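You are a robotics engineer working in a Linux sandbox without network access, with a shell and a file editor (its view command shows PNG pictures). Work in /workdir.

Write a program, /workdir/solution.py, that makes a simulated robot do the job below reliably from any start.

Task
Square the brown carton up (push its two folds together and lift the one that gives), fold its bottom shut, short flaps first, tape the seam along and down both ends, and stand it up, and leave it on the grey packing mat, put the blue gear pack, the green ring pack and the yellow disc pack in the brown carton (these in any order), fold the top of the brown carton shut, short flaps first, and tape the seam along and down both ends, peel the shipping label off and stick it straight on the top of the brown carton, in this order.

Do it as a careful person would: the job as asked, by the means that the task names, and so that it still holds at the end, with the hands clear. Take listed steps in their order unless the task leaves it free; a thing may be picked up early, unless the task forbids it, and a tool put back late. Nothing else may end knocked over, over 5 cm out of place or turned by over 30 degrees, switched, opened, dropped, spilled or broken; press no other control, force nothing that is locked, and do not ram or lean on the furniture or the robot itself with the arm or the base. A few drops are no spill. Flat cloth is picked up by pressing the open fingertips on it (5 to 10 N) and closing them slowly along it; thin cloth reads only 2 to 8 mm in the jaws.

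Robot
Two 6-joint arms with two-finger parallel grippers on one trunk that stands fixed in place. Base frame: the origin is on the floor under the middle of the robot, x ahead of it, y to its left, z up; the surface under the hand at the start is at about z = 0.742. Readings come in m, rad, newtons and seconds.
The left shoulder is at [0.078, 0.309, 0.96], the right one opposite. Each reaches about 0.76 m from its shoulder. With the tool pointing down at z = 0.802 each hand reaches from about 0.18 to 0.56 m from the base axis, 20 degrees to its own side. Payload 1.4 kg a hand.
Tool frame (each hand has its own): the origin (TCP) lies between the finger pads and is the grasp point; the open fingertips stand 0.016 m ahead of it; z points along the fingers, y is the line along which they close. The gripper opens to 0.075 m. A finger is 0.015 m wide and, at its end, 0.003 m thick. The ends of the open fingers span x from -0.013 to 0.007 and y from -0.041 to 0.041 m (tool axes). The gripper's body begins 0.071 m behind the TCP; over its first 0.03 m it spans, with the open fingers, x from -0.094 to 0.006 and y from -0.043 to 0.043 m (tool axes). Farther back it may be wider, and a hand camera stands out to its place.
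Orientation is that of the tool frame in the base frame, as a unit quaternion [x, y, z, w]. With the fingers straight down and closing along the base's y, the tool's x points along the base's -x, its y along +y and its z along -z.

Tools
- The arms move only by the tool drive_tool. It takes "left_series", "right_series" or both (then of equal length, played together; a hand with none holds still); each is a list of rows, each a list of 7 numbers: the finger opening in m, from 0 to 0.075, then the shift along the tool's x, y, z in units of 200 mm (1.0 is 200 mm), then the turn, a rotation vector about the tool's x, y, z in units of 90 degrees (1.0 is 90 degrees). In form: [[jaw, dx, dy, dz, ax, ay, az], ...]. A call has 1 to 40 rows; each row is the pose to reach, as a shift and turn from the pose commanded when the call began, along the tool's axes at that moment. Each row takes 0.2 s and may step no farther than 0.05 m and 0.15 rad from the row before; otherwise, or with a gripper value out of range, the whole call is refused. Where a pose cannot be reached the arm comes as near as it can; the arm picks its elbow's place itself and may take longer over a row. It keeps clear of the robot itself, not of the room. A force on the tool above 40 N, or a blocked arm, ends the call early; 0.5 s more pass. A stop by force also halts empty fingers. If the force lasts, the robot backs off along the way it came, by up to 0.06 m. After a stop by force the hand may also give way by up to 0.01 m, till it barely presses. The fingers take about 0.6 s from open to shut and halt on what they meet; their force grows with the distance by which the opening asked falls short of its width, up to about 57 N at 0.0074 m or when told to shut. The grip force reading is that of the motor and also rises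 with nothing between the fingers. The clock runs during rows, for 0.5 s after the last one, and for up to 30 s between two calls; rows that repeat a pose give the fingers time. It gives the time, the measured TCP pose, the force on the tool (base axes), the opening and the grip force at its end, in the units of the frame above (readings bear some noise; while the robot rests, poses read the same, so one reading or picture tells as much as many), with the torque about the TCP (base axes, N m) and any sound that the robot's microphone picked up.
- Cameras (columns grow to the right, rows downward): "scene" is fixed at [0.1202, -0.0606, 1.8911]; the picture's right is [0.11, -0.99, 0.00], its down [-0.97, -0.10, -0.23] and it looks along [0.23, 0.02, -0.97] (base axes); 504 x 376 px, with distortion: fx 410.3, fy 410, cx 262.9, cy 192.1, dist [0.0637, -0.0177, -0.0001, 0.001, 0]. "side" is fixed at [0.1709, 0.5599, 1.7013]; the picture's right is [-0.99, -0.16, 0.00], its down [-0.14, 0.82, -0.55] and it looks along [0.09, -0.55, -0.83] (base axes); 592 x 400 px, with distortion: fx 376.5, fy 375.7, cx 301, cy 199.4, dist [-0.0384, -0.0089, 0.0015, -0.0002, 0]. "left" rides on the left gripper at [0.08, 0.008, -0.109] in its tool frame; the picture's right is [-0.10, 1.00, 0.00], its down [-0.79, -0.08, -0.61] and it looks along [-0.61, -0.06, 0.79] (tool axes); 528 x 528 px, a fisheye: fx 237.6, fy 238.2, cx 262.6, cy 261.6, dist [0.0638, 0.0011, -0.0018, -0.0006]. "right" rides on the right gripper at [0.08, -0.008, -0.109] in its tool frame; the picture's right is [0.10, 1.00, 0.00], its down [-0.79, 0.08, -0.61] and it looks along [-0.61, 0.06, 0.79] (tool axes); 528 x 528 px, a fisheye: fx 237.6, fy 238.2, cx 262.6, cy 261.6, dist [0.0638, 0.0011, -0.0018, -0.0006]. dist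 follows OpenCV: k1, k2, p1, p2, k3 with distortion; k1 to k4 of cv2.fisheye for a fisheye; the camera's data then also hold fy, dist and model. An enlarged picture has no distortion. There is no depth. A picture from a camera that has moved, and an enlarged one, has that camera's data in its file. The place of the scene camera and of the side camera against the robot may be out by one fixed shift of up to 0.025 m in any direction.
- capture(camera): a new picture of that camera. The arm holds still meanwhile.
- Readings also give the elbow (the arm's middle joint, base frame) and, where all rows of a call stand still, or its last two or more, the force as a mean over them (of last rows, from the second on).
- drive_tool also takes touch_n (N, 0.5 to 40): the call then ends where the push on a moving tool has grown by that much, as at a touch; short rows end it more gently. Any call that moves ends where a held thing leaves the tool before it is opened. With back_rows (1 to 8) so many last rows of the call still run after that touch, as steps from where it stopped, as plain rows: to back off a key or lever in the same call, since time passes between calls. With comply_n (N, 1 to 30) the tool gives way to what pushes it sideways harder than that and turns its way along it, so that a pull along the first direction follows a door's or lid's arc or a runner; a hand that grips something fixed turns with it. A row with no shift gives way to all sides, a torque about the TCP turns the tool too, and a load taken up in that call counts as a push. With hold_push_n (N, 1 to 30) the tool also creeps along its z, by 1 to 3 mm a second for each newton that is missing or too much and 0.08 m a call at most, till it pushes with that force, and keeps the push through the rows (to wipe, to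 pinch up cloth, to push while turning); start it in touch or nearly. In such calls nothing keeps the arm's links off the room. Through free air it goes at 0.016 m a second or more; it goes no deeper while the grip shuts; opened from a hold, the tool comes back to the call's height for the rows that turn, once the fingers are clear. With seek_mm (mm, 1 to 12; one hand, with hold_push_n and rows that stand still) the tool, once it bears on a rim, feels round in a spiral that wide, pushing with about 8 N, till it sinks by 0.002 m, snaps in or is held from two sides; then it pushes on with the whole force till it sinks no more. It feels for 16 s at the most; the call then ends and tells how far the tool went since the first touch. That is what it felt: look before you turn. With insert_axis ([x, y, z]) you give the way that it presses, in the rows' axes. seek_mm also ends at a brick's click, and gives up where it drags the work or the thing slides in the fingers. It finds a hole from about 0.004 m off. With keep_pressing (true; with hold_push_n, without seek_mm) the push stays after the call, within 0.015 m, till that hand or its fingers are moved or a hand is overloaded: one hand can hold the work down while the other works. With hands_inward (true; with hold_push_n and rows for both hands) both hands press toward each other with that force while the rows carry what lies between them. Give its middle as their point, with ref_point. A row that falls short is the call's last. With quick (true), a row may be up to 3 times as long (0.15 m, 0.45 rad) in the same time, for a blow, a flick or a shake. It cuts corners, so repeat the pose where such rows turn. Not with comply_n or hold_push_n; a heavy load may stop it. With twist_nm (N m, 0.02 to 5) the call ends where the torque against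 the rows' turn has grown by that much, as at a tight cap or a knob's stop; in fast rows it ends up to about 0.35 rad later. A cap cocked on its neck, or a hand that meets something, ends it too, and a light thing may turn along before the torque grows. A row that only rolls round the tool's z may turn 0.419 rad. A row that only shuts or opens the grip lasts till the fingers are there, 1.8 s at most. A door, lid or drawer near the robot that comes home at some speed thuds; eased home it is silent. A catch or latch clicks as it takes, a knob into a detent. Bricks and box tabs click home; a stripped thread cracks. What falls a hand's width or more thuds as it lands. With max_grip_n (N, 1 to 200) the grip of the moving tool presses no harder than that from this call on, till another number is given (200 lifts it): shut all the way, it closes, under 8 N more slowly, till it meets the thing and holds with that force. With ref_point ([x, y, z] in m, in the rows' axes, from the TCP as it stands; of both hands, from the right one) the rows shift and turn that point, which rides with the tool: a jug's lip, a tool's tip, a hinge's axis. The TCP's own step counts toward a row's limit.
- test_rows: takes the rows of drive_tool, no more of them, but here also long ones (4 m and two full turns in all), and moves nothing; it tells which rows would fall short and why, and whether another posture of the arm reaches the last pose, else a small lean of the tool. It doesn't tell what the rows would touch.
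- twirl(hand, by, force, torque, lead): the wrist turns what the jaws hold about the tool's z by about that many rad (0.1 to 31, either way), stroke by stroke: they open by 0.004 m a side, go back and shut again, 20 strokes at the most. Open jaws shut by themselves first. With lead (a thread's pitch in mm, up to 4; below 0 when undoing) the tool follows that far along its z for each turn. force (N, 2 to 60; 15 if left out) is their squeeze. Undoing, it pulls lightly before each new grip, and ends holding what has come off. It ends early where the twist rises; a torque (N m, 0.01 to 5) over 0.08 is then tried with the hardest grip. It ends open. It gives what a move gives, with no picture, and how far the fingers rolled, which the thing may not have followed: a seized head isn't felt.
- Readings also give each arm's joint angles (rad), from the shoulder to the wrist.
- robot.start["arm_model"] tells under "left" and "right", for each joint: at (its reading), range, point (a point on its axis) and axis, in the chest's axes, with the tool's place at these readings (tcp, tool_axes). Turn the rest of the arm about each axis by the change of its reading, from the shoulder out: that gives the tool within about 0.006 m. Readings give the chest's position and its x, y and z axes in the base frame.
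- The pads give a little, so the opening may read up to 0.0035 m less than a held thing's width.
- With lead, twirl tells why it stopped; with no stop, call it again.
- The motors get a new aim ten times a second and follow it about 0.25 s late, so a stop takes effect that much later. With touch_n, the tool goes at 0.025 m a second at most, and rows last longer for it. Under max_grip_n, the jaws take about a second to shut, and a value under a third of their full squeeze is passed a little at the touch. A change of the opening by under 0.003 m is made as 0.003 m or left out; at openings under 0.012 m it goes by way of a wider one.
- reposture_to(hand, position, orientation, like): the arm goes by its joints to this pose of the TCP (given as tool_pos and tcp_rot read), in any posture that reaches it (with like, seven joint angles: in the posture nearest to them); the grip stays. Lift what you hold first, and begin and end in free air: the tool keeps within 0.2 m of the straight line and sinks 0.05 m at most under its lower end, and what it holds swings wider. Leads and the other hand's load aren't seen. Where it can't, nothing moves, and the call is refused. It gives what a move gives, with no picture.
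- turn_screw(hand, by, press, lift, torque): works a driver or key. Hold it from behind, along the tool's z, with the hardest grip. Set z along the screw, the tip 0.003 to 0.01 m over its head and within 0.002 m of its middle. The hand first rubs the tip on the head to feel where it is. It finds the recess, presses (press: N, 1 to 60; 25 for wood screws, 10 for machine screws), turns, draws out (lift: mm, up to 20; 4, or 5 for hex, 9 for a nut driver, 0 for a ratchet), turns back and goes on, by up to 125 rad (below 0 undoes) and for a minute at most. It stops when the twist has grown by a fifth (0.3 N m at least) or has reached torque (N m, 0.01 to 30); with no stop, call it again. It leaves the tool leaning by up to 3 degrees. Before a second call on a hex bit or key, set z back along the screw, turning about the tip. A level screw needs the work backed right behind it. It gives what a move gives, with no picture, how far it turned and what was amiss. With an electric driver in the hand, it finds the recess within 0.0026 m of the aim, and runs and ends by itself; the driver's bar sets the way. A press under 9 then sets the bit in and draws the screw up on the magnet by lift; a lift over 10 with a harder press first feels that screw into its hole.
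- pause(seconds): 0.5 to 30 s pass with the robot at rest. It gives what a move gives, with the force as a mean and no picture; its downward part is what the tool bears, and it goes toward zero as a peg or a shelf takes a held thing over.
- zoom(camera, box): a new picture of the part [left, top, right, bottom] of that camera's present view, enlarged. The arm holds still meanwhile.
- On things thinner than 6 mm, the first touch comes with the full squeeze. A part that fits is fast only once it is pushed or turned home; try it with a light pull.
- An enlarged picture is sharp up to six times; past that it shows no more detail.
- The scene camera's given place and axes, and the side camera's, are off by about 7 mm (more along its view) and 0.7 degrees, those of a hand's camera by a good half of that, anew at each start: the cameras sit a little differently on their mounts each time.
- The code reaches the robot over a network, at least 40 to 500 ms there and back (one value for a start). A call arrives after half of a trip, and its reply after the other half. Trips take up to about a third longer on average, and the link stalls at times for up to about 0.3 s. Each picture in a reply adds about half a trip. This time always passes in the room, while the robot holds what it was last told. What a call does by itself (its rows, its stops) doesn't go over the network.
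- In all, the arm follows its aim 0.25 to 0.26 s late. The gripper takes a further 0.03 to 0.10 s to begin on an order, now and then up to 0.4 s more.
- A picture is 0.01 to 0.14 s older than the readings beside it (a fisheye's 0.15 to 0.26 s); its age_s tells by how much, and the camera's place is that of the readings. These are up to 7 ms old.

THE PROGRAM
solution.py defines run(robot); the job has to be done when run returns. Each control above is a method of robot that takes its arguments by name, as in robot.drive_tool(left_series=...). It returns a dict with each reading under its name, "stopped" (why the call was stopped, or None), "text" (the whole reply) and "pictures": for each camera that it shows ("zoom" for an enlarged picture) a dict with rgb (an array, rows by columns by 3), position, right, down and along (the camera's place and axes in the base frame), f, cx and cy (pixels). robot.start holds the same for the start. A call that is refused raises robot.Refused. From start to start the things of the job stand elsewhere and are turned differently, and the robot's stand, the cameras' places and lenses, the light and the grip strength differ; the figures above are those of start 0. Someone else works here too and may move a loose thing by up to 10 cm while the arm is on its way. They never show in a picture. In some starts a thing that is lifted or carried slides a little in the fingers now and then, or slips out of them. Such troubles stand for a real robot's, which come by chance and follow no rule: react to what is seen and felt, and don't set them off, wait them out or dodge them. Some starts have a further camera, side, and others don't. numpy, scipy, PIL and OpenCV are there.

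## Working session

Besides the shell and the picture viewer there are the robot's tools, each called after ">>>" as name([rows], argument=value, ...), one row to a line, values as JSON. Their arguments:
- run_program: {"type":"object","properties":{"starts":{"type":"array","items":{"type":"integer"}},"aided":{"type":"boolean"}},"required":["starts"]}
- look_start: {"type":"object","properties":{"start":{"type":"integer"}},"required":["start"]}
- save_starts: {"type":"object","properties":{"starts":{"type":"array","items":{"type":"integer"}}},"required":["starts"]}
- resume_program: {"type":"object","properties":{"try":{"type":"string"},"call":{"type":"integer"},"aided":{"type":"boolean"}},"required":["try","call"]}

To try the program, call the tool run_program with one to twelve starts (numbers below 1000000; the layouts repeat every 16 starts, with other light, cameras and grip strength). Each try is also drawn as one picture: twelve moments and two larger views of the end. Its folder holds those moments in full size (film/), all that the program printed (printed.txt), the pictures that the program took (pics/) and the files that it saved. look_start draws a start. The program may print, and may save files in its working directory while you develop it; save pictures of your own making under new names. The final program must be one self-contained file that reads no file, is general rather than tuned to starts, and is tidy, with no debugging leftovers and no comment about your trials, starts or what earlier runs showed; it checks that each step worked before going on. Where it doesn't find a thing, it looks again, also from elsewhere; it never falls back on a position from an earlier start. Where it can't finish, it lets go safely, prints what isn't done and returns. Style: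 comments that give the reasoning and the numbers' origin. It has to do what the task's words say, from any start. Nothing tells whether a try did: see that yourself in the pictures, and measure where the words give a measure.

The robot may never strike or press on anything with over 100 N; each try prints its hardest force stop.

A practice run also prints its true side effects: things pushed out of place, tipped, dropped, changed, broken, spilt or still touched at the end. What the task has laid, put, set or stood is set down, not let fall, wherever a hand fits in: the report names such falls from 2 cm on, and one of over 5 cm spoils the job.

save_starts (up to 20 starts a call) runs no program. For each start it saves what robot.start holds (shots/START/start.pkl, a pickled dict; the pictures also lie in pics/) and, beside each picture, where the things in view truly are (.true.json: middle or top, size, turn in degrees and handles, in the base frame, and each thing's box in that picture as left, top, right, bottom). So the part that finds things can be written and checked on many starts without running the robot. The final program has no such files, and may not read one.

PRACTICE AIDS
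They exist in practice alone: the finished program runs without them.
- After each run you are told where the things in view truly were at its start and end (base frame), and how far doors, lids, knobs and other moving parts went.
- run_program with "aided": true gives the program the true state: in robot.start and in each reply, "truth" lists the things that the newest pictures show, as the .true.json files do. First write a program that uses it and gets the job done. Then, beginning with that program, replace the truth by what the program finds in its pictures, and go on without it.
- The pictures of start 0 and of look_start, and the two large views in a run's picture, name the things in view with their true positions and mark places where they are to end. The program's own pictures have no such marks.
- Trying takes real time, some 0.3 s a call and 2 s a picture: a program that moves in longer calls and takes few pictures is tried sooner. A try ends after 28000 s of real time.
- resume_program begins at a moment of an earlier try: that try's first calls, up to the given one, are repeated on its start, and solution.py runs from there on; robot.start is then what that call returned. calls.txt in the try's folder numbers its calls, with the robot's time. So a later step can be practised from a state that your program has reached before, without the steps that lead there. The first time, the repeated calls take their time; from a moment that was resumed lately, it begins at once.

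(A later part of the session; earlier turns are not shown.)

```bash
cd /workdir; cat prog/p0_geometry.py prog/p1_arm.py
```

```text
"""Squares, tapes, fills, shuts and labels a carton with two soft arms.

The arms' readings are off by some degrees, so the outline of the packing mat serves as a calibration target:
each hand picture refines a model of where that hand truly is. All places below are in the base frame as
that model sees it, in metres; angles are in degrees unless they are joint angles. Each step of the job looks,
acts, looks again and is repeated if the carton is not as it should be.
"""
import contextlib
import copy
import functools
import itertools
import math

import cv2
import numpy as np
from scipy import ndimage
from scipy.spatial.transform import Rotation


class Mishap(Exception):
    """A step went wrong in a way that a new look and another attempt may mend."""


def first_of(attempt, options):
    """What the attempt gives for the first of the options with which it doesn't fail."""
    for option in options[:-1]:
        try:
            return attempt(option)
        except Mishap:
            continue
    return attempt(options[-1])


# ---------------------------------------------------------------------------------------------------------
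# Geometry. Poses are 4 x 4 matrices; most helpers also take stacks of them.
# ---------------------------------------------------------------------------------------------------------
X, Y, Z = np.eye(3)


def vec(*values):
    return np.array(values, float)


def norm(v):
    return np.linalg.norm(v, axis=-1)


def unit(v):
    return v / (norm(v)[..., None] + 1e-12)


def sind(angle):
    return np.sin(np.radians(angle))


def cosd(angle):
    return np.cos(np.radians(angle))


def wrap(angle, period=360):
    return (angle + period / 2) % period - period / 2


def heading(v):
    return np.degrees(np.arctan2(v[..., 1], v[..., 0]))


def spin(axis, radians):
    """Turn about a unit axis (Rodrigues' formula), for one angle or an array of them."""
    k = np.array([[0, -axis[2], axis[1]], [axis[2], 0, -axis[0]], [-axis[1], axis[0], 0]])
    a = np.asarray(radians, float)[..., None, None]
    return np.eye(3) + np.sin(a) * k + (1 - np.cos(a)) * (k @ k)


def turn(axis, degrees):
    return spin(axis, np.radians(degrees))


def from_rotvec(v):
    v = np.asarray(v, float)
    return Rotation.from_rotvec(v.reshape(-1, 3)).as_matrix().reshape(v.shape + (3,))


def to_rotvec(R):
    return Rotation.from_matrix(R.reshape(-1, 3, 3)).as_rotvec().reshape(R.shape[:-1])


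def pose(p, R=np.eye(3)):
    p = np.asarray(p, float)
    T = np.zeros(np.broadcast_shapes(p.shape[:-1], R.shape[:-2]) + (4, 4))
    T[..., :3, :3], T[..., :3, 3], T[..., 3, 3] = R, p, 1
    return T


def place(T):
    return T[..., :3, 3]


def axes(T):
    return T[..., :3, :3]


def inverse(T):
    R = np.swapaxes(axes(T), -1, -2)
    return pose(-(R @ place(T)[..., None])[..., 0], R)


def carry(T, points):
    """Points given in the frame T, in the outer frame. A stack of frames gives a stack of results."""
    points = np.asarray(points, float)
    if points.ndim == 1:
        return axes(T) @ points + place(T)
    return points @ np.swapaxes(axes(T), -1, -2) + place(T)[..., None, :]


def shifted(T, by):
    return pose(place(T) + by, axes(T))


def nudged(T, twist):
    """T shifted by twist[:3] and turned about its own origin by the rotation vector twist[3:]."""
    return pose(place(T) + twist[..., :3], from_rotvec(twist[..., 3:]) @ axes(T))


def twist_between(A, B):
    return np.concatenate([place(B) - place(A), to_rotvec(axes(B) @ np.swapaxes(axes(A), -1, -2))], -1)


def blend(A, B, share):
    return nudged(A, twist_between(A, B) * share)


def flat_pose(x, y, yaw, z):
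    return pose(np.stack(np.broadcast_arrays(x, y, z), -1), turn(Z, yaw))


def slope(function, x, step=1e-5):
    """Derivative of a function of a vector, with the vector's index last."""
    here = function(x)
    return np.stack([(function(x + step * d) - here) / step for d in np.eye(len(x))], -1)


# ---------------------------------------------------------------------------------------------------------
# The arms: kinematics, shape and softness
# ---------------------------------------------------------------------------------------------------------
MIRROR = {"left": -1, "right": 1}
# Link sizes and joint ranges are those of robot.start["arm_model"], without its idle third joint.
ARM_BASE = {"left": vec(0.06, 0.3, 0.96), "right": vec(0.06, -0.3, 0.96)}
UPPER_ARM, FOREARM, WRIST_DROP = vec(0, 0, 0.264), vec(0.245, 0, 0.06), 0.074
SHOULDER_OUT, WRIST_TO_TCP = 0.02, vec(0.044, 0, 0.1663)
JOINT_LOW = vec(-2.583, -1.536, 0.035, -1.536, 0.035, -2.059)
JOINT_HIGH = vec(3.019, 2.059, 3.054, 1.536, 3.107, 2.059)
DOWN = np.diag([-1.0, 1.0, -1.0])
OPEN = 0.075
TIP = vec(0, 0, 0.016)

# Identified from the lag of the joint readings behind their commands: stiffness (N m/rad), the dead band
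# that friction leaves (rad), and how that band widens with the joint's load (rad/N m).
STIFFNESS = vec(80, 80, 80, 10, 10, 10)
DEAD_BAND = vec(0.0068, 0.009, 0.003, 0.020, 0.0185, 0.015)
DEAD_BAND_PER_LOAD = vec(0, 0.002, 0.0033, 0.004, 0, 0)
DROOP = vec(0, 0.0003, 0.0008, 0, 0, 0)
# Identified from hand pictures of the mat: play (rad) and give (rad/N m) between motor and link.
PLAY = np.radians([0.17, 0.09, 0.04, 0.07, 0.16, 0.15])
GIVE = np.radians([0.05, 0.05, 0.03, 0.45, 0.65, 0.7])
# What differs from one day to the next, and by about how much: six joint offsets, the shift and turn of the
# arm's base, and the shift and turn of the camera on its mount.
ERROR_MEAN = np.r_[np.zeros(9), 0, np.radians(-0.9), 0, np.zeros(6)]
ERROR_SD = np.r_[np.radians([0.5, 0.6, 0.6, 3, 2.5, 2.5]), 0.025, 0.025, 0.008, np.radians([0.25, 0.5, 1.5]),
                 np.full(3, 0.0045), np.radians([0.5] * 3)]


def attitude(azimuth, tilt, roll=0):
    """Tool axes: from straight down the fingers tilt toward the azimuth. At roll 0 the camera is below."""
    return turn(Z, azimuth) @ turn(Y, -np.asarray(tilt)) @ turn(Z, roll) @ DOWN


def holding(p, R, point=TIP):
    """The tool pose with axes R that brings the tool's point to p."""
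    return pose(p - (R @ np.asarray(point)[..., None])[..., 0], R)


def chain(name, q):
    """Tool pose, and each joint's axis and a point on it."""
    s, q = MIRROR[name], np.asarray(q)
    yaw = spin(Z, s * q[..., 0])
    forearm = yaw @ spin(Y, q[..., 1] + q[..., 2] - math.pi / 2)
    wrist = forearm @ spin(Y, q[..., 3] - math.pi / 2)
    R = wrist @ spin(X, -s * (q[..., 4] - math.pi / 2)) @ spin(Z, -s * q[..., 5]) @ DOWN
    shoulder = ARM_BASE[name] + yaw[..., 0] * SHOULDER_OUT
    elbow = shoulder + yaw @ spin(Y, q[..., 1]) @ UPPER_ARM
    upper_wrist = elbow + forearm @ FOREARM
    lower_wrist = upper_wrist - wrist[..., 2] * WRIST_DROP
    across = yaw[..., 1]
    joint_axes = np.stack([s * yaw[..., 2], across, across, across, -s * wrist[..., 0], s * R[..., 2]], -2)
    pivots = np.stack([0 * shoulder + ARM_BASE[name], shoulder, elbow, upper_wrist, lower_wrist, lower_wrist], -2)
    return pose(lower_wrist + R @ WRIST_TO_TCP, R), joint_axes, pivots


def solve(name, T):
    """Elbow-up joint angles for a tool pose, and how far the arm is from being stretched out (about rad)."""
    s = MIRROR[name]
    w = place(T) - axes(T) @ WRIST_TO_TCP - ARM_BASE[name]
    yaw = np.arctan2(w[..., 1], w[..., 0])
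    M = spin(Z, -yaw) @ axes(T) @ DOWN
    pitch = np.arctan2(M[..., 0, 2], M[..., 2, 2])
    out = norm(w[..., :2]) - SHOULDER_OUT + WRIST_DROP * np.sin(pitch)
    up = w[..., 2] + WRIST_DROP * np.cos(pitch)
    a, b, c = norm(UPPER_ARM), norm(FOREARM), np.hypot(out, up)
    bend = np.arccos(np.clip((c * c - a * a - b * b) / (2 * a * b), -1, 1))
    shoulder = np.arctan2(out, up) - np.arctan2(b * np.sin(bend), a + b * np.cos(bend))
    elbow = bend + math.atan2(FOREARM[2], FOREARM[0])
    q = [s * yaw, shoulder, elbow, wrap(pitch - shoulder - elbow + math.pi, 2 * math.pi),
         math.pi / 2 + s * np.arcsin(np.clip(M[..., 1, 2], -1, 1)), -s * np.arctan2(M[..., 1, 0], M[..., 1, 1])]
    return np.stack(q, -1), (a + b - c) * 10


def beads(start, end, count, radius):
    """A row of spheres (x, y, z, radius)."""
    return np.c_[np.linspace(start, end, count), np.full(count, radius)]


def camera_place(name):
    return vec(0.08, -MIRROR[name] * 0.008, -0.109)


def hand_spheres(name, gap):
    """The hand in its tool frame, measured in pictures: two tapering fingers, their carriages, the rail, the
    motor and the camera on its stalk."""
    finger = np.vstack([beads((0.005, 0.002, 0.006), (0.007, 0.002, -0.05), 5, 0.002),
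                        beads((-0.015, 0.002, 0.004), (-0.09, 0.002, -0.05), 6, 0.002),
                        beads((0.004, 0.006, 0.003), (0.006, 0.033, -0.05), 5, 0.002),
                        beads((-0.015, 0.006, 0.003), (-0.06, 0.033, -0.05), 5, 0.002),
                        beads((0.004, 0.002, 0.014), (-0.006, 0.002, 0.014), 2, 0.002),
                        beads((0, 0.026, -0.062), (-0.092, 0.026, -0.062), 5, 0.012)]) + vec(0, gap / 2, 0, 0)
    rail = [beads((-0.002, y, -0.08), (-0.086, y, -0.08), 4, 0.012) for y in (-0.033, 0, 0.033)]
    return np.vstack([finger, finger * vec(1, -1, 1, 1), *rail,
                      beads((-0.044, 0, -0.115), (-0.044, 0, -0.175), 3, 0.033),
                      beads((0, 0, -0.12), (0.06, 0, -0.115), 4, 0.009), np.r_[camera_place(name), 0.018]])


HAND_SPHERES = len(hand_spheres("left", 0))
ARM_SPHERES = HAND_SPHERES + 13     # with those of the links; those of a load follow


def leading(R, direction):
    """The corner of the shut fingertips that lies foremost in a direction, in the tool's frame."""
    corners = np.array([(x, y, TIP[2]) for x in (-0.008, 0.005) for y in (-0.003, 0.003)])
    return corners[np.argmax((np.asarray(direction)[..., None, :] @ R @ corners.T)[..., 0, :], -1)]


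def rise_of(R, points):
    """How far points of the tool lie above the lowest corner of its shut fingertips."""
    return (R @ (points - leading(R, -Z))[..., None])[..., 2, 0]


def carry_spheres(T, spheres):
    centres = carry(T, spheres[:, :3])
    return np.concatenate([centres, np.broadcast_to(spheres[:, 3:], centres.shape[:-1] + (1,))], -1)


class Arm:
    """One arm: what it reads, what it was told, and the model that links both to where the hand truly is."""

    def __init__(self, name):
        self.name = name
        self.error, self.error_cov = ERROR_MEAN, np.diag(ERROR_SD ** 2)
        self.reading = self.q = self.gap = self.force = None
        self.command = None                     # the pose that the robot was last told, as it reads poses
        self.aim = None                         # the true pose that was meant by it
        self.in_step = False                    # False after a stop, when the command is only roughly known
        self.idle = False                       # True while it only stands where its last task has left it
        self.jaw = OPEN
        self.tints = []                         # the colour cast of its camera, picture by picture
        self.lean = np.zeros(6)                 # -1..1: on which side of its dead band each joint trails
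        self.push, self.point = np.zeros(3), TIP    # the force that the tool is to exert, and where
        self.held, self.load = None, np.eye(4)      # the thing that it carries, and its pose in the tool's frame

    @property
    def weight(self):
        return 9.81 * self.held.mass if self.held else 0

    def base(self, error=None):
        error = self.error if error is None else error
        return nudged(pose(ARM_BASE[self.name]), error[6:12]) @ pose(-ARM_BASE[self.name])

    def set_error(self, error):
        """With a new model, the standing command means another pose."""
        meant = self.joints(self.aim)[0] - self.error[:6]
        self.error, self.aim = error, self.pose_at(meant, error)

    def torques(self, q, push):
        """Joint torques from the arm's own weight (link masses estimated), and from the load and the push."""
        T, joint_axes, pivots = chain(self.name, q)

        def of(point, force, joints=6):
            return (np.cross(point - pivots, force) * joint_axes).sum(1) * (np.arange(6) < joints)

        links = [((pivots[j] + pivots[j + 1]) / 2, mass, j + 1) for j, mass in ((1, 1.2), (2, 0.9), (3, 0.45))]
        links += [(pivots[4], 0.35, 5), (carry(T, (-0.035, 0, -0.1)), 0.75, 6)]
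        own = sum(of(centre, -9.81 * mass * Z, joints) for centre, mass, joints in links)
        return own, of(place(T @ self.load), -self.weight * Z) + of(carry(T, self.point), -push)

    def link_angles(self):
        """The links' angles by the readings, but for the joint offsets."""
        return self.q - PLAY * self.lean + GIVE * sum(self.torques(self.q, self.push))

    def pose_at(self, link_angles, error):
        return self.base(error) @ chain(self.name, link_angles + error[:6])[0]

    @property
    def pose(self):
        return self.pose_at(self.link_angles(), self.error)

    def where(self):
        return carry(self.pose, self.point)

    def lag(self):
        return carry(self.aim, self.point) - self.where()

    def joints(self, T):
        """True joint angles for true tool poses, and the room (rad) that is left to the nearest limit."""
        q, slack = solve(self.name, inverse(self.base()) @ T)
        read = q - self.error[:6]
        return q, np.minimum(np.minimum(read - JOINT_LOW, JOINT_HIGH - read).min(-1), slack)

    def tool(self, q):
        return self.base() @ chain(self.name, q)[0]

    def spheres(self, q, gap=None):
        """The arm, the hand and its load as spheres, for true joint angles."""
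        T, joint_axes, pivots = chain(self.name, q)
        shoulder, elbow, upper, lower = (pivots[..., j, :] for j in (1, 2, 3, 4))
        out = -MIRROR[self.name] * joint_axes[..., 4, :]
        along = unit(upper - elbow)
        raised = elbow + 0.058 * unit(np.cross(along, joint_axes[..., 1, :])) + 0.014 * along
        # Round the elbow, the radii are those by which the robot keeps its arms apart (probed with test_rows).
        rows = [(lower + out * 0.04, lower + out * 0.075, (0.034, 0.034)), (upper, upper + out * 0.06, (0.036, 0.036)),
                (raised, upper, (0.04, 0.064, 0.042, 0.038, 0.038, 0.038)),
                ((shoulder + elbow) / 2, elbow, (0.046, 0.051, 0.059))]
        links = np.stack([np.concatenate([a + (b - a) * k / (len(radii) - 1), 0 * a[..., :1] + radius], -1)
                          for a, b, radii in rows for k, radius in enumerate(radii)], -2)
        hand = carry_spheres(T, hand_spheres(self.name, self.jaw if gap is None else gap))
        load = [carry_spheres(T @ self.load, self.held.spheres)] if self.held else []
        spheres = np.concatenate([hand, links, *load], -2)
        spheres[..., :3] = spheres[..., :3] @ axes(self.base()).T + place(self.base())
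        return spheres

    def body(self):
        return self.spheres(self.joints(self.aim)[0])

    def bearable(self, push, most=20):
        """The push, cut down to `most` N and to what turns the command 0.3 rad off the soft arm's pose. Not far
        beyond that, the robot takes the arm for blocked."""
        q = self.joints(self.aim)[0]
        pushes = np.outer(np.linspace(1, 0.3, 15), push * min(1, most / (norm(push) + 1e-9)))
        return next((push for push in pushes if norm(self.torques(q, push)[1] / STIFFNESS @ chain(self.name, q)[1]) < 0.3),
                    pushes[-1])

    def command_for(self, q, push, before):
        """The command that brings the links to q with the tool exerting `push`: it leads the joints by their
        dead band, on the side toward which they go, and by their load over their stiffness."""
        self.lean = np.clip(self.lean + (q - before) / 0.002, -1, 1)
        own, load = self.torques(q, push)
        motor = q - self.error[:6] + PLAY * self.lean - GIVE * (own + load)
        band = DEAD_BAND + DEAD_BAND_PER_LOAD * np.abs(own + load)
        told = np.clip(motor + band * self.lean - DROOP * own - load / STIFFNESS, JOINT_LOW + 0.01, JOINT_HIGH - 0.01)
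        told[2] = max(told[2], 0.3)     # short of the stretched arm, which the robot calls out of reach
        return chain(self.name, told)[0]


# ---------------------------------------------------------------------------------------------------------
# Keeping clear. Obstacles are boxes (pose, half sizes), by name.
# ---------------------------------------------------------------------------------------------------------
def box_gaps(spheres, box):
    frame, half = box
    outside = np.abs((spheres[..., :3] - place(frame)) @ axes(frame)) - half
    return norm(np.maximum(outside, 0)) + np.minimum(outside.max(-1), 0) - spheres[..., 3]


def sphere_gap(spheres, others):
    """Least gap between each set of spheres of a stack and one other set."""
    a, b = spheres[..., :3], others[:, :3]
    squares = (a * a).sum(-1)[..., None] + (b * b).sum(-1) - 2 * a @ b.T
    return (np.sqrt(np.maximum(squares, 0)) - spheres[..., 3:] - others[:, 3]).min((-1, -2))


def gaps(spheres, boxes, other_arm):
    """Least gap to each box and, last, to the other arm."""
    return np.stack([box_gaps(spheres, box).min(-1) for box in boxes] + [sphere_gap(spheres, other_arm)], -1)


def plan_path(arm, goal, boxes, other_arm, margin):
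    """A joint path to `goal` by two trees that grow toward each other (RRT-connect), then cut short. It
    keeps the margin from everything that its two ends keep it from."""
    start = arm.joints(arm.aim)[0]
    rng = np.random.default_rng(0)
    weight = vec(0.5, 0.45, 0.35, 0.25, 0.2, 0.12)      # about how far the hand moves per rad of each joint
    at_ends = gaps(arm.spheres(np.array([start, goal])), boxes, other_arm)

    def free(a, b):
        q = np.linspace(a, b, int(norm((b - a) * weight) / 0.012) + 2)
        # Near an end that lies closer to something, the margin shrinks to what that end has.
        eased = [gap - 0.003 + 0.15 * norm((q - end) * weight)[:, None] for gap, end in zip(at_ends, (start, goal))]
        return (gaps(arm.spheres(q), boxes, other_arm) >= np.minimum(margin, np.minimum(*eased))).all()

    def branch(tree, node):
        return branch(tree, node[1]) + [node[0]] if node else []

    if free(start, goal):
        return [start, goal]
    low = np.maximum(np.minimum(start, goal) - 0.7, JOINT_LOW + arm.error[:6] + vec(0, 0, 0.4, 0.1, 0.1, 0.1))
    high = np.minimum(np.maximum(start, goal) + 0.7, JOINT_HIGH + arm.error[:6] - 0.1)
    trees = [[(start, None)], [(goal, None)]]
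    for count in range(3000):
        tree, facing = trees[count % 2], trees[1 - count % 2]
        target = rng.uniform(low, high)
        near = min(tree, key=lambda node: norm((node[0] - target) * weight))
        new = near[0] + (target - near[0]) * min(1, rng.uniform(0.03, 0.25) / norm((target - near[0]) * weight))
        if free(near[0], new):
            tree.append((new, near))
            meet = min(facing, key=lambda node: norm((node[0] - new) * weight))
            if free(new, meet[0]):
                path = (branch(tree, tree[-1]) + branch(facing, meet)[::-1])[::1 - 2 * (count % 2)]
                break
    else:
        raise Mishap(f"the {arm.name} hand finds no free way")
    for _ in range(25):
        i, j = np.sort(rng.integers(0, len(path) - 1, 2))
        a, b = (path[k] + (path[k + 1] - path[k]) * rng.random() for k in (i, j))
        if i < j and free(a, b):
            path = path[:i + 1] + [a, b] + path[j + 1:]
    return path
```

```bash
cd /workdir; cat prog/p2_drive.py prog/pz_dev.py
```

```text
# ---------------------------------------------------------------------------------------------------------
# Driving the arms
# ---------------------------------------------------------------------------------------------------------
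FAR_AWAY = np.array([[9.0, 0, 0, 0]])       # stands for the other arm where that will have made room
SOFTNESS = 110                              # N/m; a little less than the least stiffness measured at the tool


def only(good, ways):
    """Puts the ways that aren't good out of reach, so that no plan takes them."""
    return shifted(ways, ~good[:, None, None] * Z * 9)


class Rig:
    """Both arms and the room round them."""

    def __init__(self, robot):
        self.robot = robot
        self.left, self.right = self.arms = Arm("left"), Arm("right")
        self.heard, self.mat, self.rng = [], None, np.random.default_rng(0)
        self.things = []                        # those that rest on the table and have been found
        # The robot's own crossbar and mast, measured in pictures; the rest is added as it is seen.
        self.boxes = {"crossbar": (pose((0.025, 0, 0.828)), vec(0.14, 0.43, 0.034)),
                      "mast": (pose((-0.06, 0, 1.2)), vec(0.045, 0.045, 0.4)),
                      "table": (pose((0.7, 0, MAT_Z - 0.1)), vec(0.6, 1.2, 0.1))}
        self.read(robot.start)
        self.lose_step(self.arms)

    def other(self, arm):
        return self.right if arm is self.left else self.left

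    def read(self, reply):
        for arm in self.arms:
            if arm.name + "_tool_pos" in reply:
                arm.reading = pose(reply[arm.name + "_tool_pos"],
                                   Rotation.from_quat(reply[arm.name + "_tcp_rot"]).as_matrix())
                arm.q = solve(arm.name, arm.reading)[0]     # finer than the rounded joint readings
                arm.gap, arm.force = reply[arm.name + "_finger_gap"], vec(*reply[arm.name + "_ft_force"])
        self.heard += [line for line in reply.get("text", "").splitlines() if line.startswith("heard")]
        return reply

    def hears(self, sound):
        return any(sound in line for line in self.heard)

    def lose_step(self, arms):
        """After a stop the robot commands about the pose where the hand stands."""
        for arm in arms:
            arm.push, arm.lean, arm.in_step = np.zeros(3), np.zeros(6), False
            arm.command, arm.aim = arm.reading, arm.pose

    def regain_step(self, arm):
        """Rows are relative to the last command; naming a pose outright makes that known exactly again."""
        T = arm.reading
        try:
            self.read(self.robot.reposture_to(hand=arm.name, position=place(T).tolist(),
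                                              orientation=Rotation.from_matrix(axes(T)).as_quat().tolist()))
        except self.robot.Refused:
            return
        arm.command, arm.aim, arm.in_step = T, arm.pose, True

    def move(self, ways, pushes=None, step=0.03, rest=0, least=1, **options):
        """Leads each arm of `ways` through its true poses, with equally many for both. `pushes` are the forces
        that the tools exert there (or, given once, at the end). A row covers `step` at most, each stretch has
        `least` rows or more, and `rest` more rows stand still at the end."""
        ways = {arm: list(np.reshape(way, (-1, 4, 4))) for arm, way in ways.items()}
        count = max(map(len, ways.values()))
        forces, commands = {}, {arm: [] for arm in ways}
        for arm in ways:
            push = np.asarray((pushes or {}).get(arm, arm.push), float)
            forces[arm] = push if push.ndim == 2 else np.linspace(arm.push, push, count + 1)[1:]
        for i in range(count):
            twists = [twist_between(arm.aim, way[i]) for arm, way in ways.items()]
            rows = max(least, *(math.ceil(max(norm(t[:3]) / step, norm(t[3:]) / 0.12) - 1e-6) for t in twists))
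            for arm, way in ways.items():
                before = arm.joints(arm.aim)[0]
                for share in np.arange(1, rows + 1) / rows:
                    q = arm.joints(blend(arm.aim, way[i], share))[0]
                    commands[arm].append(arm.command_for(q, arm.push + (forces[arm][i] - arm.push) * share, before))
                    before = q
                arm.aim, arm.push = way[i], forces[arm][i]
        self.send(commands, rest, options)

    def send(self, commands, rest, options):
        """Cuts the commands into rows that the robot takes (0.05 m, 0.15 rad, 40 a call) and plays them."""
        rows = {arm: [arm.command] for arm in commands}
        for poses in zip(*commands.values()):
            twists = [twist_between(rows[arm][-1], T) for arm, T in zip(commands, poses)]
            count = max(1, *(math.ceil(max(norm(t[:3]) / 0.048, norm(t[3:]) / 0.145)) for t in twists))
            for arm, twist in zip(commands, twists):
                rows[arm] += [nudged(rows[arm][-1], twist * k / count) for k in range(1, count + 1)]
        rows = {arm: poses[1:] + poses[-1:] * rest for arm, poses in rows.items()}
        for first in range(0, max(map(len, rows.values())), 40):
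            series = {}
            for arm, poses in rows.items():
                steps = inverse(arm.command) @ np.array(poses[first:first + 40])
                series[arm.name + "_series"] = np.c_[np.full(len(steps), arm.jaw), place(steps) / 0.2,
                                                     to_rotvec(axes(steps)) / (math.pi / 2)].tolist()
                arm.command = poses[first:first + 40][-1]
            try:
                reply = self.read(self.robot.drive_tool(**series, **options))
            except self.robot.Refused as refusal:
                self.lose_step(rows)
                raise Mishap(f"a move was refused ({refusal})")
            if reply["stopped"] or "out of reach" in reply["text"]:
                self.lose_step(rows if "out of reach" in reply["text"] else self.arms)
                raise Mishap(f"a move was cut short ({reply['stopped'] or 'out of reach'})")

    def follow(self, arm, way, pushes, tolerance, friction):
        """Leads a pressing tool through a way, and yields the number of each pose that it has reached. The pushes
        are the least that it takes: where the tool falls behind, it pushes harder that way, and keeps that up till
        it has caught up. It ends early where even 16 N leave it far behind. So that the work doesn't slide, it
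        bears down hard enough for the given `friction` under that."""
        more = np.zeros(3)
        for k, (T, push) in enumerate(zip(way, pushes)):
            for _ in range(7):
                wanted = push + more
                wanted[2] = min(wanted[2], -norm(wanted[:2]) / friction) if friction < 1 else wanted[2]
                self.move({arm: T}, {arm: arm.bearable(wanted, 16)}, step=0.007, least=2)
                lag, ahead = arm.lag(), max(-arm.lag() @ unit(push), 0)
                more = (arm.push - push + lag * min(1.5 * SOFTNESS, 2.5 / norm(lag))) * (ahead < 1.5 * tolerance)
                more -= min(more @ unit(push), 0) * unit(push)
                behind = norm(lag + ahead * unit(push))
                if behind < tolerance:
                    break
            traced(self, [arm, self.other(arm)], k)  #dev
            if behind > 3.5 * tolerance:
                return
            yield k

    def shift(self, arm, by, push=None, **options):
        self.move({arm: shifted(arm.aim, by)}, None if push is None else {arm: push}, **options)

    def set_jaw(self, arm, opening, **options):
        arm.jaw = opening
        self.move({arm: arm.aim}, rest=3, **options)

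    def obstacles(self, but=()):
        """The boxes to keep clear of, without those of the things and fixtures named in `but`."""
        return ([box for name, box in self.boxes.items() if name not in but]
                + [box for thing in self.things if thing.name not in but for box in thing.boxes()])

    def freedom(self, arm, tools, gap=None, touched=(), but=(), beside=None, tip=0.02):
        """How well the arm can take each of a stack of tool poses: 1 is amply, under 0 not at all. Ample are
        0.2 rad from a joint's limit, 0.04 m from the other arm (which may be given as the spheres `beside`), and
        0.02 m from the room, less toward the fingertips. Their last `tip` and the load may touch the table
        and the boxes `touched`."""
        q, room = arm.joints(tools)
        free, able = room / 0.2, room > 0
        spheres = arm.spheres(q[able], gap)
        behind = ((carry(tools[able], TIP)[:, None] - spheres[..., :3]) * tools[able][:, None, :3, 2]).sum(-1)
        behind[:, HAND_SPHERES:] = 1
        ample = np.clip(0.2 * behind, 0.005, 0.02)
        shares = [box_gaps(spheres, box) / ample for box in self.obstacles([*but, "table"])]
        behind[:, ARM_SPHERES:] = -1
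        shares += [np.where(behind < tip, 1, box_gaps(spheres, box) / ample)
                   for box in [*touched, self.boxes["table"]]]
        apart = sphere_gap(spheres, self.other(arm).body() if beside is None else beside)
        free[able] = np.min([free[able], np.min(shares, (0, 2)), (apart - 0.01) / 0.03], 0)
        return np.minimum(free, 1)

    def plan(self, arm, what, make, ranges, checks, enough=0.1, **scene):
        """Searches for a good way to do something. `make` turns columns of values from the `ranges` (least, best,
        most; without a best one, all are as good) into a stack of ways, each a few tool poses, and further stacks.
        `checks` names the poses to check, with those arguments of `freedom` in which they differ from `scene`.
        Gives the best way and what belongs to it, if its freedom is `enough`."""
        low, best, high = np.transpose([r if len(r) == 3 else (r[0], np.mean(r), r[1]) for r in ranges])
        wished = np.array([len(r) == 3 for r in ranges])
        shares = self.rng.uniform(-1, 1, (600, len(best))) * np.linspace(0, 1, 600)[:, None] ** (0.4 * wished)

        def merit():
            return np.where(free > 0, np.sqrt(np.abs(free)), 2 * free) - (shares ** 2 * wished).sum(1) / 8

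        for spread in (0.3, 0.25, 0.2, 0.15, 0.1, 0.1, 0.05):
            values = best + shares * np.where(shares < 0, best - low, high - best)
            made = make(*values.T)
            ways = made[0][:, list(checks)]
            q, room = arm.joints(ways)
            steps = twist_between(ways[:, :-1], ways[:, 1:])
            jumps = np.abs(np.diff(q, axis=1)).max(-1) - 6 * norm(steps[..., :3]) - 1.5 * norm(steps[..., 3:])
            free = np.minimum(np.minimum(room.min(1), 0.5 - jumps.max(1, initial=0)) / 0.2, 1)
            # Reach is quick to check and bounds the merit, so only promising ways are checked against the room.
            checked = np.zeros(len(ways), bool)
            while checked.sum() < 240 and not checked[np.argsort(-merit())[:8]].all():
                some = np.argsort(np.where(checked, np.inf, -merit()))[:40]
                checked[some] = True
                for k, special in enumerate(checks.values()):
                    free[some] = np.minimum(free[some], self.freedom(arm, ways[some, k], **{**scene, **special}))
            top = np.argsort(np.where(checked, -merit(), np.inf))[:8]
            if free[top[0]] > (0.9 if spread > 0.2 else 0.5) and merit()[top[0]] > 0.75 - (0.3 - spread) * 4:
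                break
            more = shares[self.rng.choice(top, 200)] + self.rng.normal(0, spread, (200, len(best)))
            shares = np.vstack([shares[top], np.clip(more, -1, 1)])
        explain(self, arm, what, ways[top[0]], free[top[0]], values[top[0]], checks, scene)  #dev
        if free[top[0]] < enough:
            raise Mishap(f"the {arm.name} hand has no room to {what}")
        return [column[top[0]] for column in made]

    def park(self, arm, jaw=None):
        """Out to its own side, clear of the other arm's work."""
        s = MIRROR[arm.name]
        self.travel(arm, pose((0.27, -s * 0.47, 1.03), attitude(-s * 30, 15)), jaw)

    def travel(self, arm, goal, jaw=None, but=(), margin=0.02):
        """Takes the hand to a pose by a free way. `but` names what it need not keep clear of."""
        if not arm.in_step:
            self.regain_step(arm)
        q, room = arm.joints(goal)
        if room < 0:
            raise Mishap(f"the {arm.name} hand can't reach a pose")
        arm.idle, other = False, self.other(arm)
        if other.idle and sphere_gap(arm.spheres(np.linspace(arm.joints(arm.aim)[0], q, 8)), other.body()).min() < 0.03:
            self.park(other)
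        jaw = arm.jaw if jaw is None else jaw
        arm.jaw = max(arm.jaw, jaw)     # planned with the wider of the two openings
        path = plan_path(arm, q, self.obstacles(but), other.body(), margin)
        arm.jaw, way = jaw, []
        for a, b in zip(path, path[1:]):
            way += list(arm.tool(np.linspace(a, b, int(np.abs(b - a).max() / 0.1) + 2)[1:]))
        self.move({arm: way}, {arm: np.zeros(3)}, step=0.04, rest=1)

    def settle(self, arm, T, tolerance=0.001, **options):
        """Goes to a pose in free air and works off what the joints' friction leaves over."""
        self.move({arm: T}, rest=1, **options)
        for _ in range(3):
            miss = carry(T, arm.point) - arm.where()
            if np.abs(miss).max() < tolerance:
                break
            self.shift(arm, 0.7 * miss, rest=1)




# ---- development only
import sys, pickle, glob, os, time as _time
np.set_printoptions(precision=4, suppress=True, linewidth=200)
LEVEL = 1; SPY = [None]; STOP = [99]
import builtins
def to_file():
    """everything printed goes to log.txt; troubles are also printed"""
    def p(*a, **k):
        with open('log.txt', 'a') as h: builtins.print(*a, file=h)
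        if str(a[0]).startswith(('Trouble', 'Not done', 'The job', 'END')): builtins.print(SPY[0].n, str(a[0])[:150].replace('Trouble with the step ', ''), *a[1:])
    globals()['print'] = p
def note(*a, level=1):
    if level <= LEVEL: print(*a)
class Spy:
    """wraps the robot: keeps truth, prints odd lines"""
    def __init__(s, robot, n=0):
        s.r = robot; s.fake = 0; s.truth = {}; s.start = robot.start; s.Refused = robot.Refused; s.n = n; s.last = robot.start; s.note(robot.start); s.t0 = _time.time(); SPY[0] = s
    def note(s, r):
        for t in r.get('truth') or []: s.truth[t['name']] = t
        if 'time' in r: s.last = r
    def __getattr__(s, k):
        f = getattr(s.r, k)
        def g(**kw):
            s.n += 1; r = f(**kw); s.note(r)
            extra = [l[:150] for l in r['text'].split('\n') if l and not l.startswith(('time', 'left_', 'right_', 'chest', 'left joints', 'right joints', 'stops so far', 'heard: rip'))]
            if extra and k == 'drive_tool': print('   >>', s.n, extra)
            return r
        return g
def pack_view(v): return dict(lens=v.lens, frame=v.frame, white=v.white, shown=np.packbits(v.shown), fit=v.fit)
def unpack_view(d):
    v = View(d['lens'], d['frame']); v.white = d['white']; v.shown = np.unpackbits(d['shown'])[:v.shown.size].reshape(v.shown.shape); v.fit = d['fit']; return v
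def fmt(v, k=1e3, n=0): return '[' + ' '.join('%.*f' % (n, x * k) for x in np.ravel(v)) + ']'
class _P(pickle.Pickler):
    def persistent_id(s, o):
        if isinstance(o, Spy): return ('spy',)
        if isinstance(o, type) and globals().get(o.__name__) is o and o.__name__ in ('Rig', 'Arm', 'Thing', 'Carton', 'Job', 'View'): return ('cls', o.__name__)
class _U(pickle.Unpickler):
    def persistent_load(s, p): return SPY[0] if p[0] == 'spy' else globals()[p[1]]
def dump(o, f):
    with open(f, 'wb') as h: _P(h).dump(o)
def undump(f):
    with open(f, 'rb') as h: return _U(h).load()
def mark(job, name):
    s = SPY[0]; note('== %s at call %d, t %.0f, real %.0f' % (name, s.n, s.last['time'], _time.time() - s.t0)); sys.stdout.flush()
    if not getattr(s, 'fake', 0): dump((job, s.truth), 'state_%d.pkl' % s.n)
def resume(robot, f):
    s = Spy(robot, int(f.split('_')[-1][:-4])); job, t = undump('/workdir/runs/' + f); s.truth = {**t, **s.truth}; upgrade(job); return job
def to_model(rig): return rig.mat @ pose(-vec(*SPY[0].truth['grey packing mat']['top']))
def angles():
    T = SPY[0].truth; return ' '.join(''.join(w[0] for w in k.split()[2:]) + '=%.0f' % t['now'] for k, t in sorted(T.items(), key=lambda kt: kt[0].split()[::-1]) if k.startswith('brown carton') and 'now' in t)
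def peek(rig, what, cam='scene'):
    if LEVEL < 2 or getattr(SPY[0], 'fake', 0): return
    rig.read(rig.robot.capture(camera=cam)); t = SPY[0].truth.get('brown carton')
    if t: print('   peek', what, t['centre'], t['yaw'], t['tilt'], angles())
def report(rig, thing, views, before):
    s = SPY[0]
    if getattr(s, 'fake', 0): return
    dump(dict(views=[pack_view(v) for v in views], thing=thing, before=before, truth=s.truth, mat=rig.mat), 'look_%d.pkl' % s.n)
    note('  saw', s.n, thing.name, '%.2f' % thing.share, fmt(place(thing.pose)), 'yaw %.1f' % heading(thing.pose[:3, 0]), fmt(thing.form, 1), 'moved', fmt(place(thing.pose) - place(before[0])), fmt(np.degrees(twist_between(before[0], thing.pose)[3:]), 1, 1))
    t = s.truth.get('brown carton')
    if t and thing.name == 'carton':
        F = thing.pose @ thing.layout(thing.form); p = carry(to_model(rig), vec(*t['centre'])); d = place(F[[0, 2]]) - p; k = norm(d).argmin()
        note('      err', fmt(d[k], n=1), '%.1f' % wrap(thing.yaw - heading(rig.mat[:3, 0]) - t['yaw'], 180), angles())
def true_pose(rig, name, k='centre'):
    t = SPY[0].truth[name]; return to_model(rig) @ pose(vec(*t[k]), turn(Z, t['yaw']))
def watch(rig, *arms, level=2):
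    """pictures that don't teach the model, and how each arm stands against its aim"""
    if LEVEL < level or SPY[0].fake: return
    for a in arms: rig.read(rig.robot.capture(camera=a.name))
    print('   watch', SPY[0].n, *(a.name[0] + fmt(a.where() - carry(a.aim, a.point)) + fmt(a.force, 1) for a in arms), angles())
FREE = []
def explain(rig, arm, what, way, free, values, checks, scene):
    FREE.append((free, arm.name[0] + '.' + what))
    if not (LEVEL >= 3 or LEVEL >= 1 and free < 0.3): return
    o = []
    for T, (k, special) in zip(way, checks.items()):
        s = {**scene, **special}; f = rig.freedom(arm, T[None], **s)[0]; q, room = arm.joints(T); sp = arm.spheres(q, s.get('gap')); but = s.get('but', ())
        if f > free + .1 or f > .9: continue
        d = {n: box_gaps(sp, b) for n, b in rig.boxes.items() if n not in but and n != 'table'}
        d.update({t.name.split()[0] + str(j): box_gaps(sp, b) for t in rig.things if t.name not in but for j, b in enumerate(t.boxes())})
        behind = (carry(T, TIP) - sp[:, :3]) @ T[:3, 2]; behind[HAND_SPHERES:] = 1
        d.update({'T%d' % j: np.where(behind < s.get('tip', .02), 1, box_gaps(sp, b)) for j, b in enumerate([*s.get('touched', ()), rig.boxes['table']])})
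        am = np.clip(.2 * behind, .005, .02); n = min(d, key=lambda n: (d[n] / am).min()); i = (d[n] / am).argmin()
        other = s.get('beside'); ap = sphere_gap(sp, rig.other(arm).body() if other is None else other)
        m = np.r_[q - arm.error[:6] - JOINT_LOW, JOINT_HIGH - q + arm.error[:6]]; j = 'reach' if m.min() > room + 1e-6 else 'j%d%s' % (m.argmin() % 6 + 1, '-+'[m.argmin() // 6])
        o.append('%d:%s' % (k, j if abs(room / .2 - f) < 1e-6 else 'arm%.0f#%d' % (ap * 1e3, np.argmin([sphere_gap(x[None], rig.other(arm).body() if other is None else other) for x in sp])) if abs((ap - .01) / .03 - f) < 1e-6 else '%s#%d=%.0f' % (n, i, d[n][i] * 1e3)))
    print('   plan %s %s %.2f' % (arm.name[0], what, free), '[' + ' '.join('%.0f' % (v * 1e3 if abs(v) < .3 else v) for v in values) + ']', *o)
def zoom(rig, arm, p, size):
    if SPY[0].fake: return
    v = take_view(rig, arm); px = v.project(p); d = norm(p - place(v.frame)); h = min(max(v.lens['f'] * size / d / 2, 30), 200); px = np.clip(px, h, 527 - h)
    rig.robot.zoom(camera=arm.name, box=[int(px[0] - h), int(px[1] - h), int(px[0] + h), int(px[1] + h)]); return v
TRACE = [0]
def brief(rig):
    t = SPY[0].truth.get('brown carton'); return '%s %.0f t%.0f ' % (fmt(t['centre']), t['yaw'], t['tilt']) + ' '.join(a for a in angles().split() if a[1] in TRACE[1:] or a[1] == 'w' and a[0] == 'r')
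def traced(rig, arms, k):
    if not TRACE[0] or SPY[0].fake: return
    if k % TRACE[0] == 0: rig.read(rig.robot.capture(camera='scene'))
    print('    t', SPY[0].n, k, *(a.name[0] + fmt(-a.lag()) + 'F' + fmt(a.push, 1) for a in arms), brief(rig) if k % TRACE[0] == 0 else '')

def upgrade(rig):
    """states saved by earlier versions"""
    rig = getattr(rig, 'rig', rig)
    for a in rig.arms:
        if not hasattr(a, 'idle'): a.idle = False
        if not hasattr(a, 'held'): a.held, a.load = None, np.eye(4)
    for t in rig.things:
        n = new_gun() if t.name == 'gun' else new_pack(t.name.split()[0]) if 'pack' in t.name else new_feeder() if t.name == 'feeder' else Carton()
        for k in ('mass', 'spheres'): setattr(t, k, getattr(n, k))
def taped(rig, t, name, T):
    if not TRACE[0] or SPY[0].fake: return
    a = t.arm; TRACE.append(0); k = TRACE.count(0)
    if k % TRACE[0] == 0: rig.read(rig.robot.capture(camera='scene'))
    print('   ', SPY[0].n, name, fmt(carry(inverse(t.top), carry(T, a.point))[::2]), fmt((a.where() - carry(T, a.point)) @ axes(t.top)), fmt(t.lead @ axes(t.top)), 'rip' * any('rip' in l for l in rig.heard), brief(rig) if k % TRACE[0] == 0 else '')
def swung(rig, n=5):
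    if not TRACE[0] or SPY[0].fake: return
    for k in range(n):
        r = rig.read(rig.robot.capture(camera='scene')); t = SPY[0].truth['brown carton']; print('   swing %.1f' % r['time'], fmt(t['centre']), t['yaw'], t['tilt'], *(a.name[0] + fmt(-a.lag()) for a in rig.arms))
def pick(robot, table):
    """resumes from the state whose time is nearest: {time: (file, function)}"""
    f, g = table[min(table, key=lambda t: abs(t - robot.start['time']))]; job = resume(robot, f); g(job, job.rig); print('cpu %.0f real %.0f' % (_time.process_time(), _time.time() - SPY[0].t0))
def shot(rig, cam='scene'):
    if not SPY[0].fake: rig.read(rig.robot.capture(camera=cam))
    return brief(rig)
def lags(rig): return ' '.join(a.name[0] + fmt(-a.lag()) + 'F' + fmt(a.force, 1) for a in rig.arms)
def spy_moves(rig, cam='scene', only_push=False):
    """prints every move"""
    old = Rig.move
    def move(self, ways, pushes=None, *a, **k):
        old(self, ways, pushes, *a, **k)
        if not only_push or any(norm(a.push) > 0 for a in self.arms): print('    m', SPY[0].n, *(a.name[0] + fmt(a.where()) + fmt(-a.lag()) + 'F' + fmt(a.push, 1) for a in ways), shot(self, cam) if cam else '')
    Rig.move = move
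```

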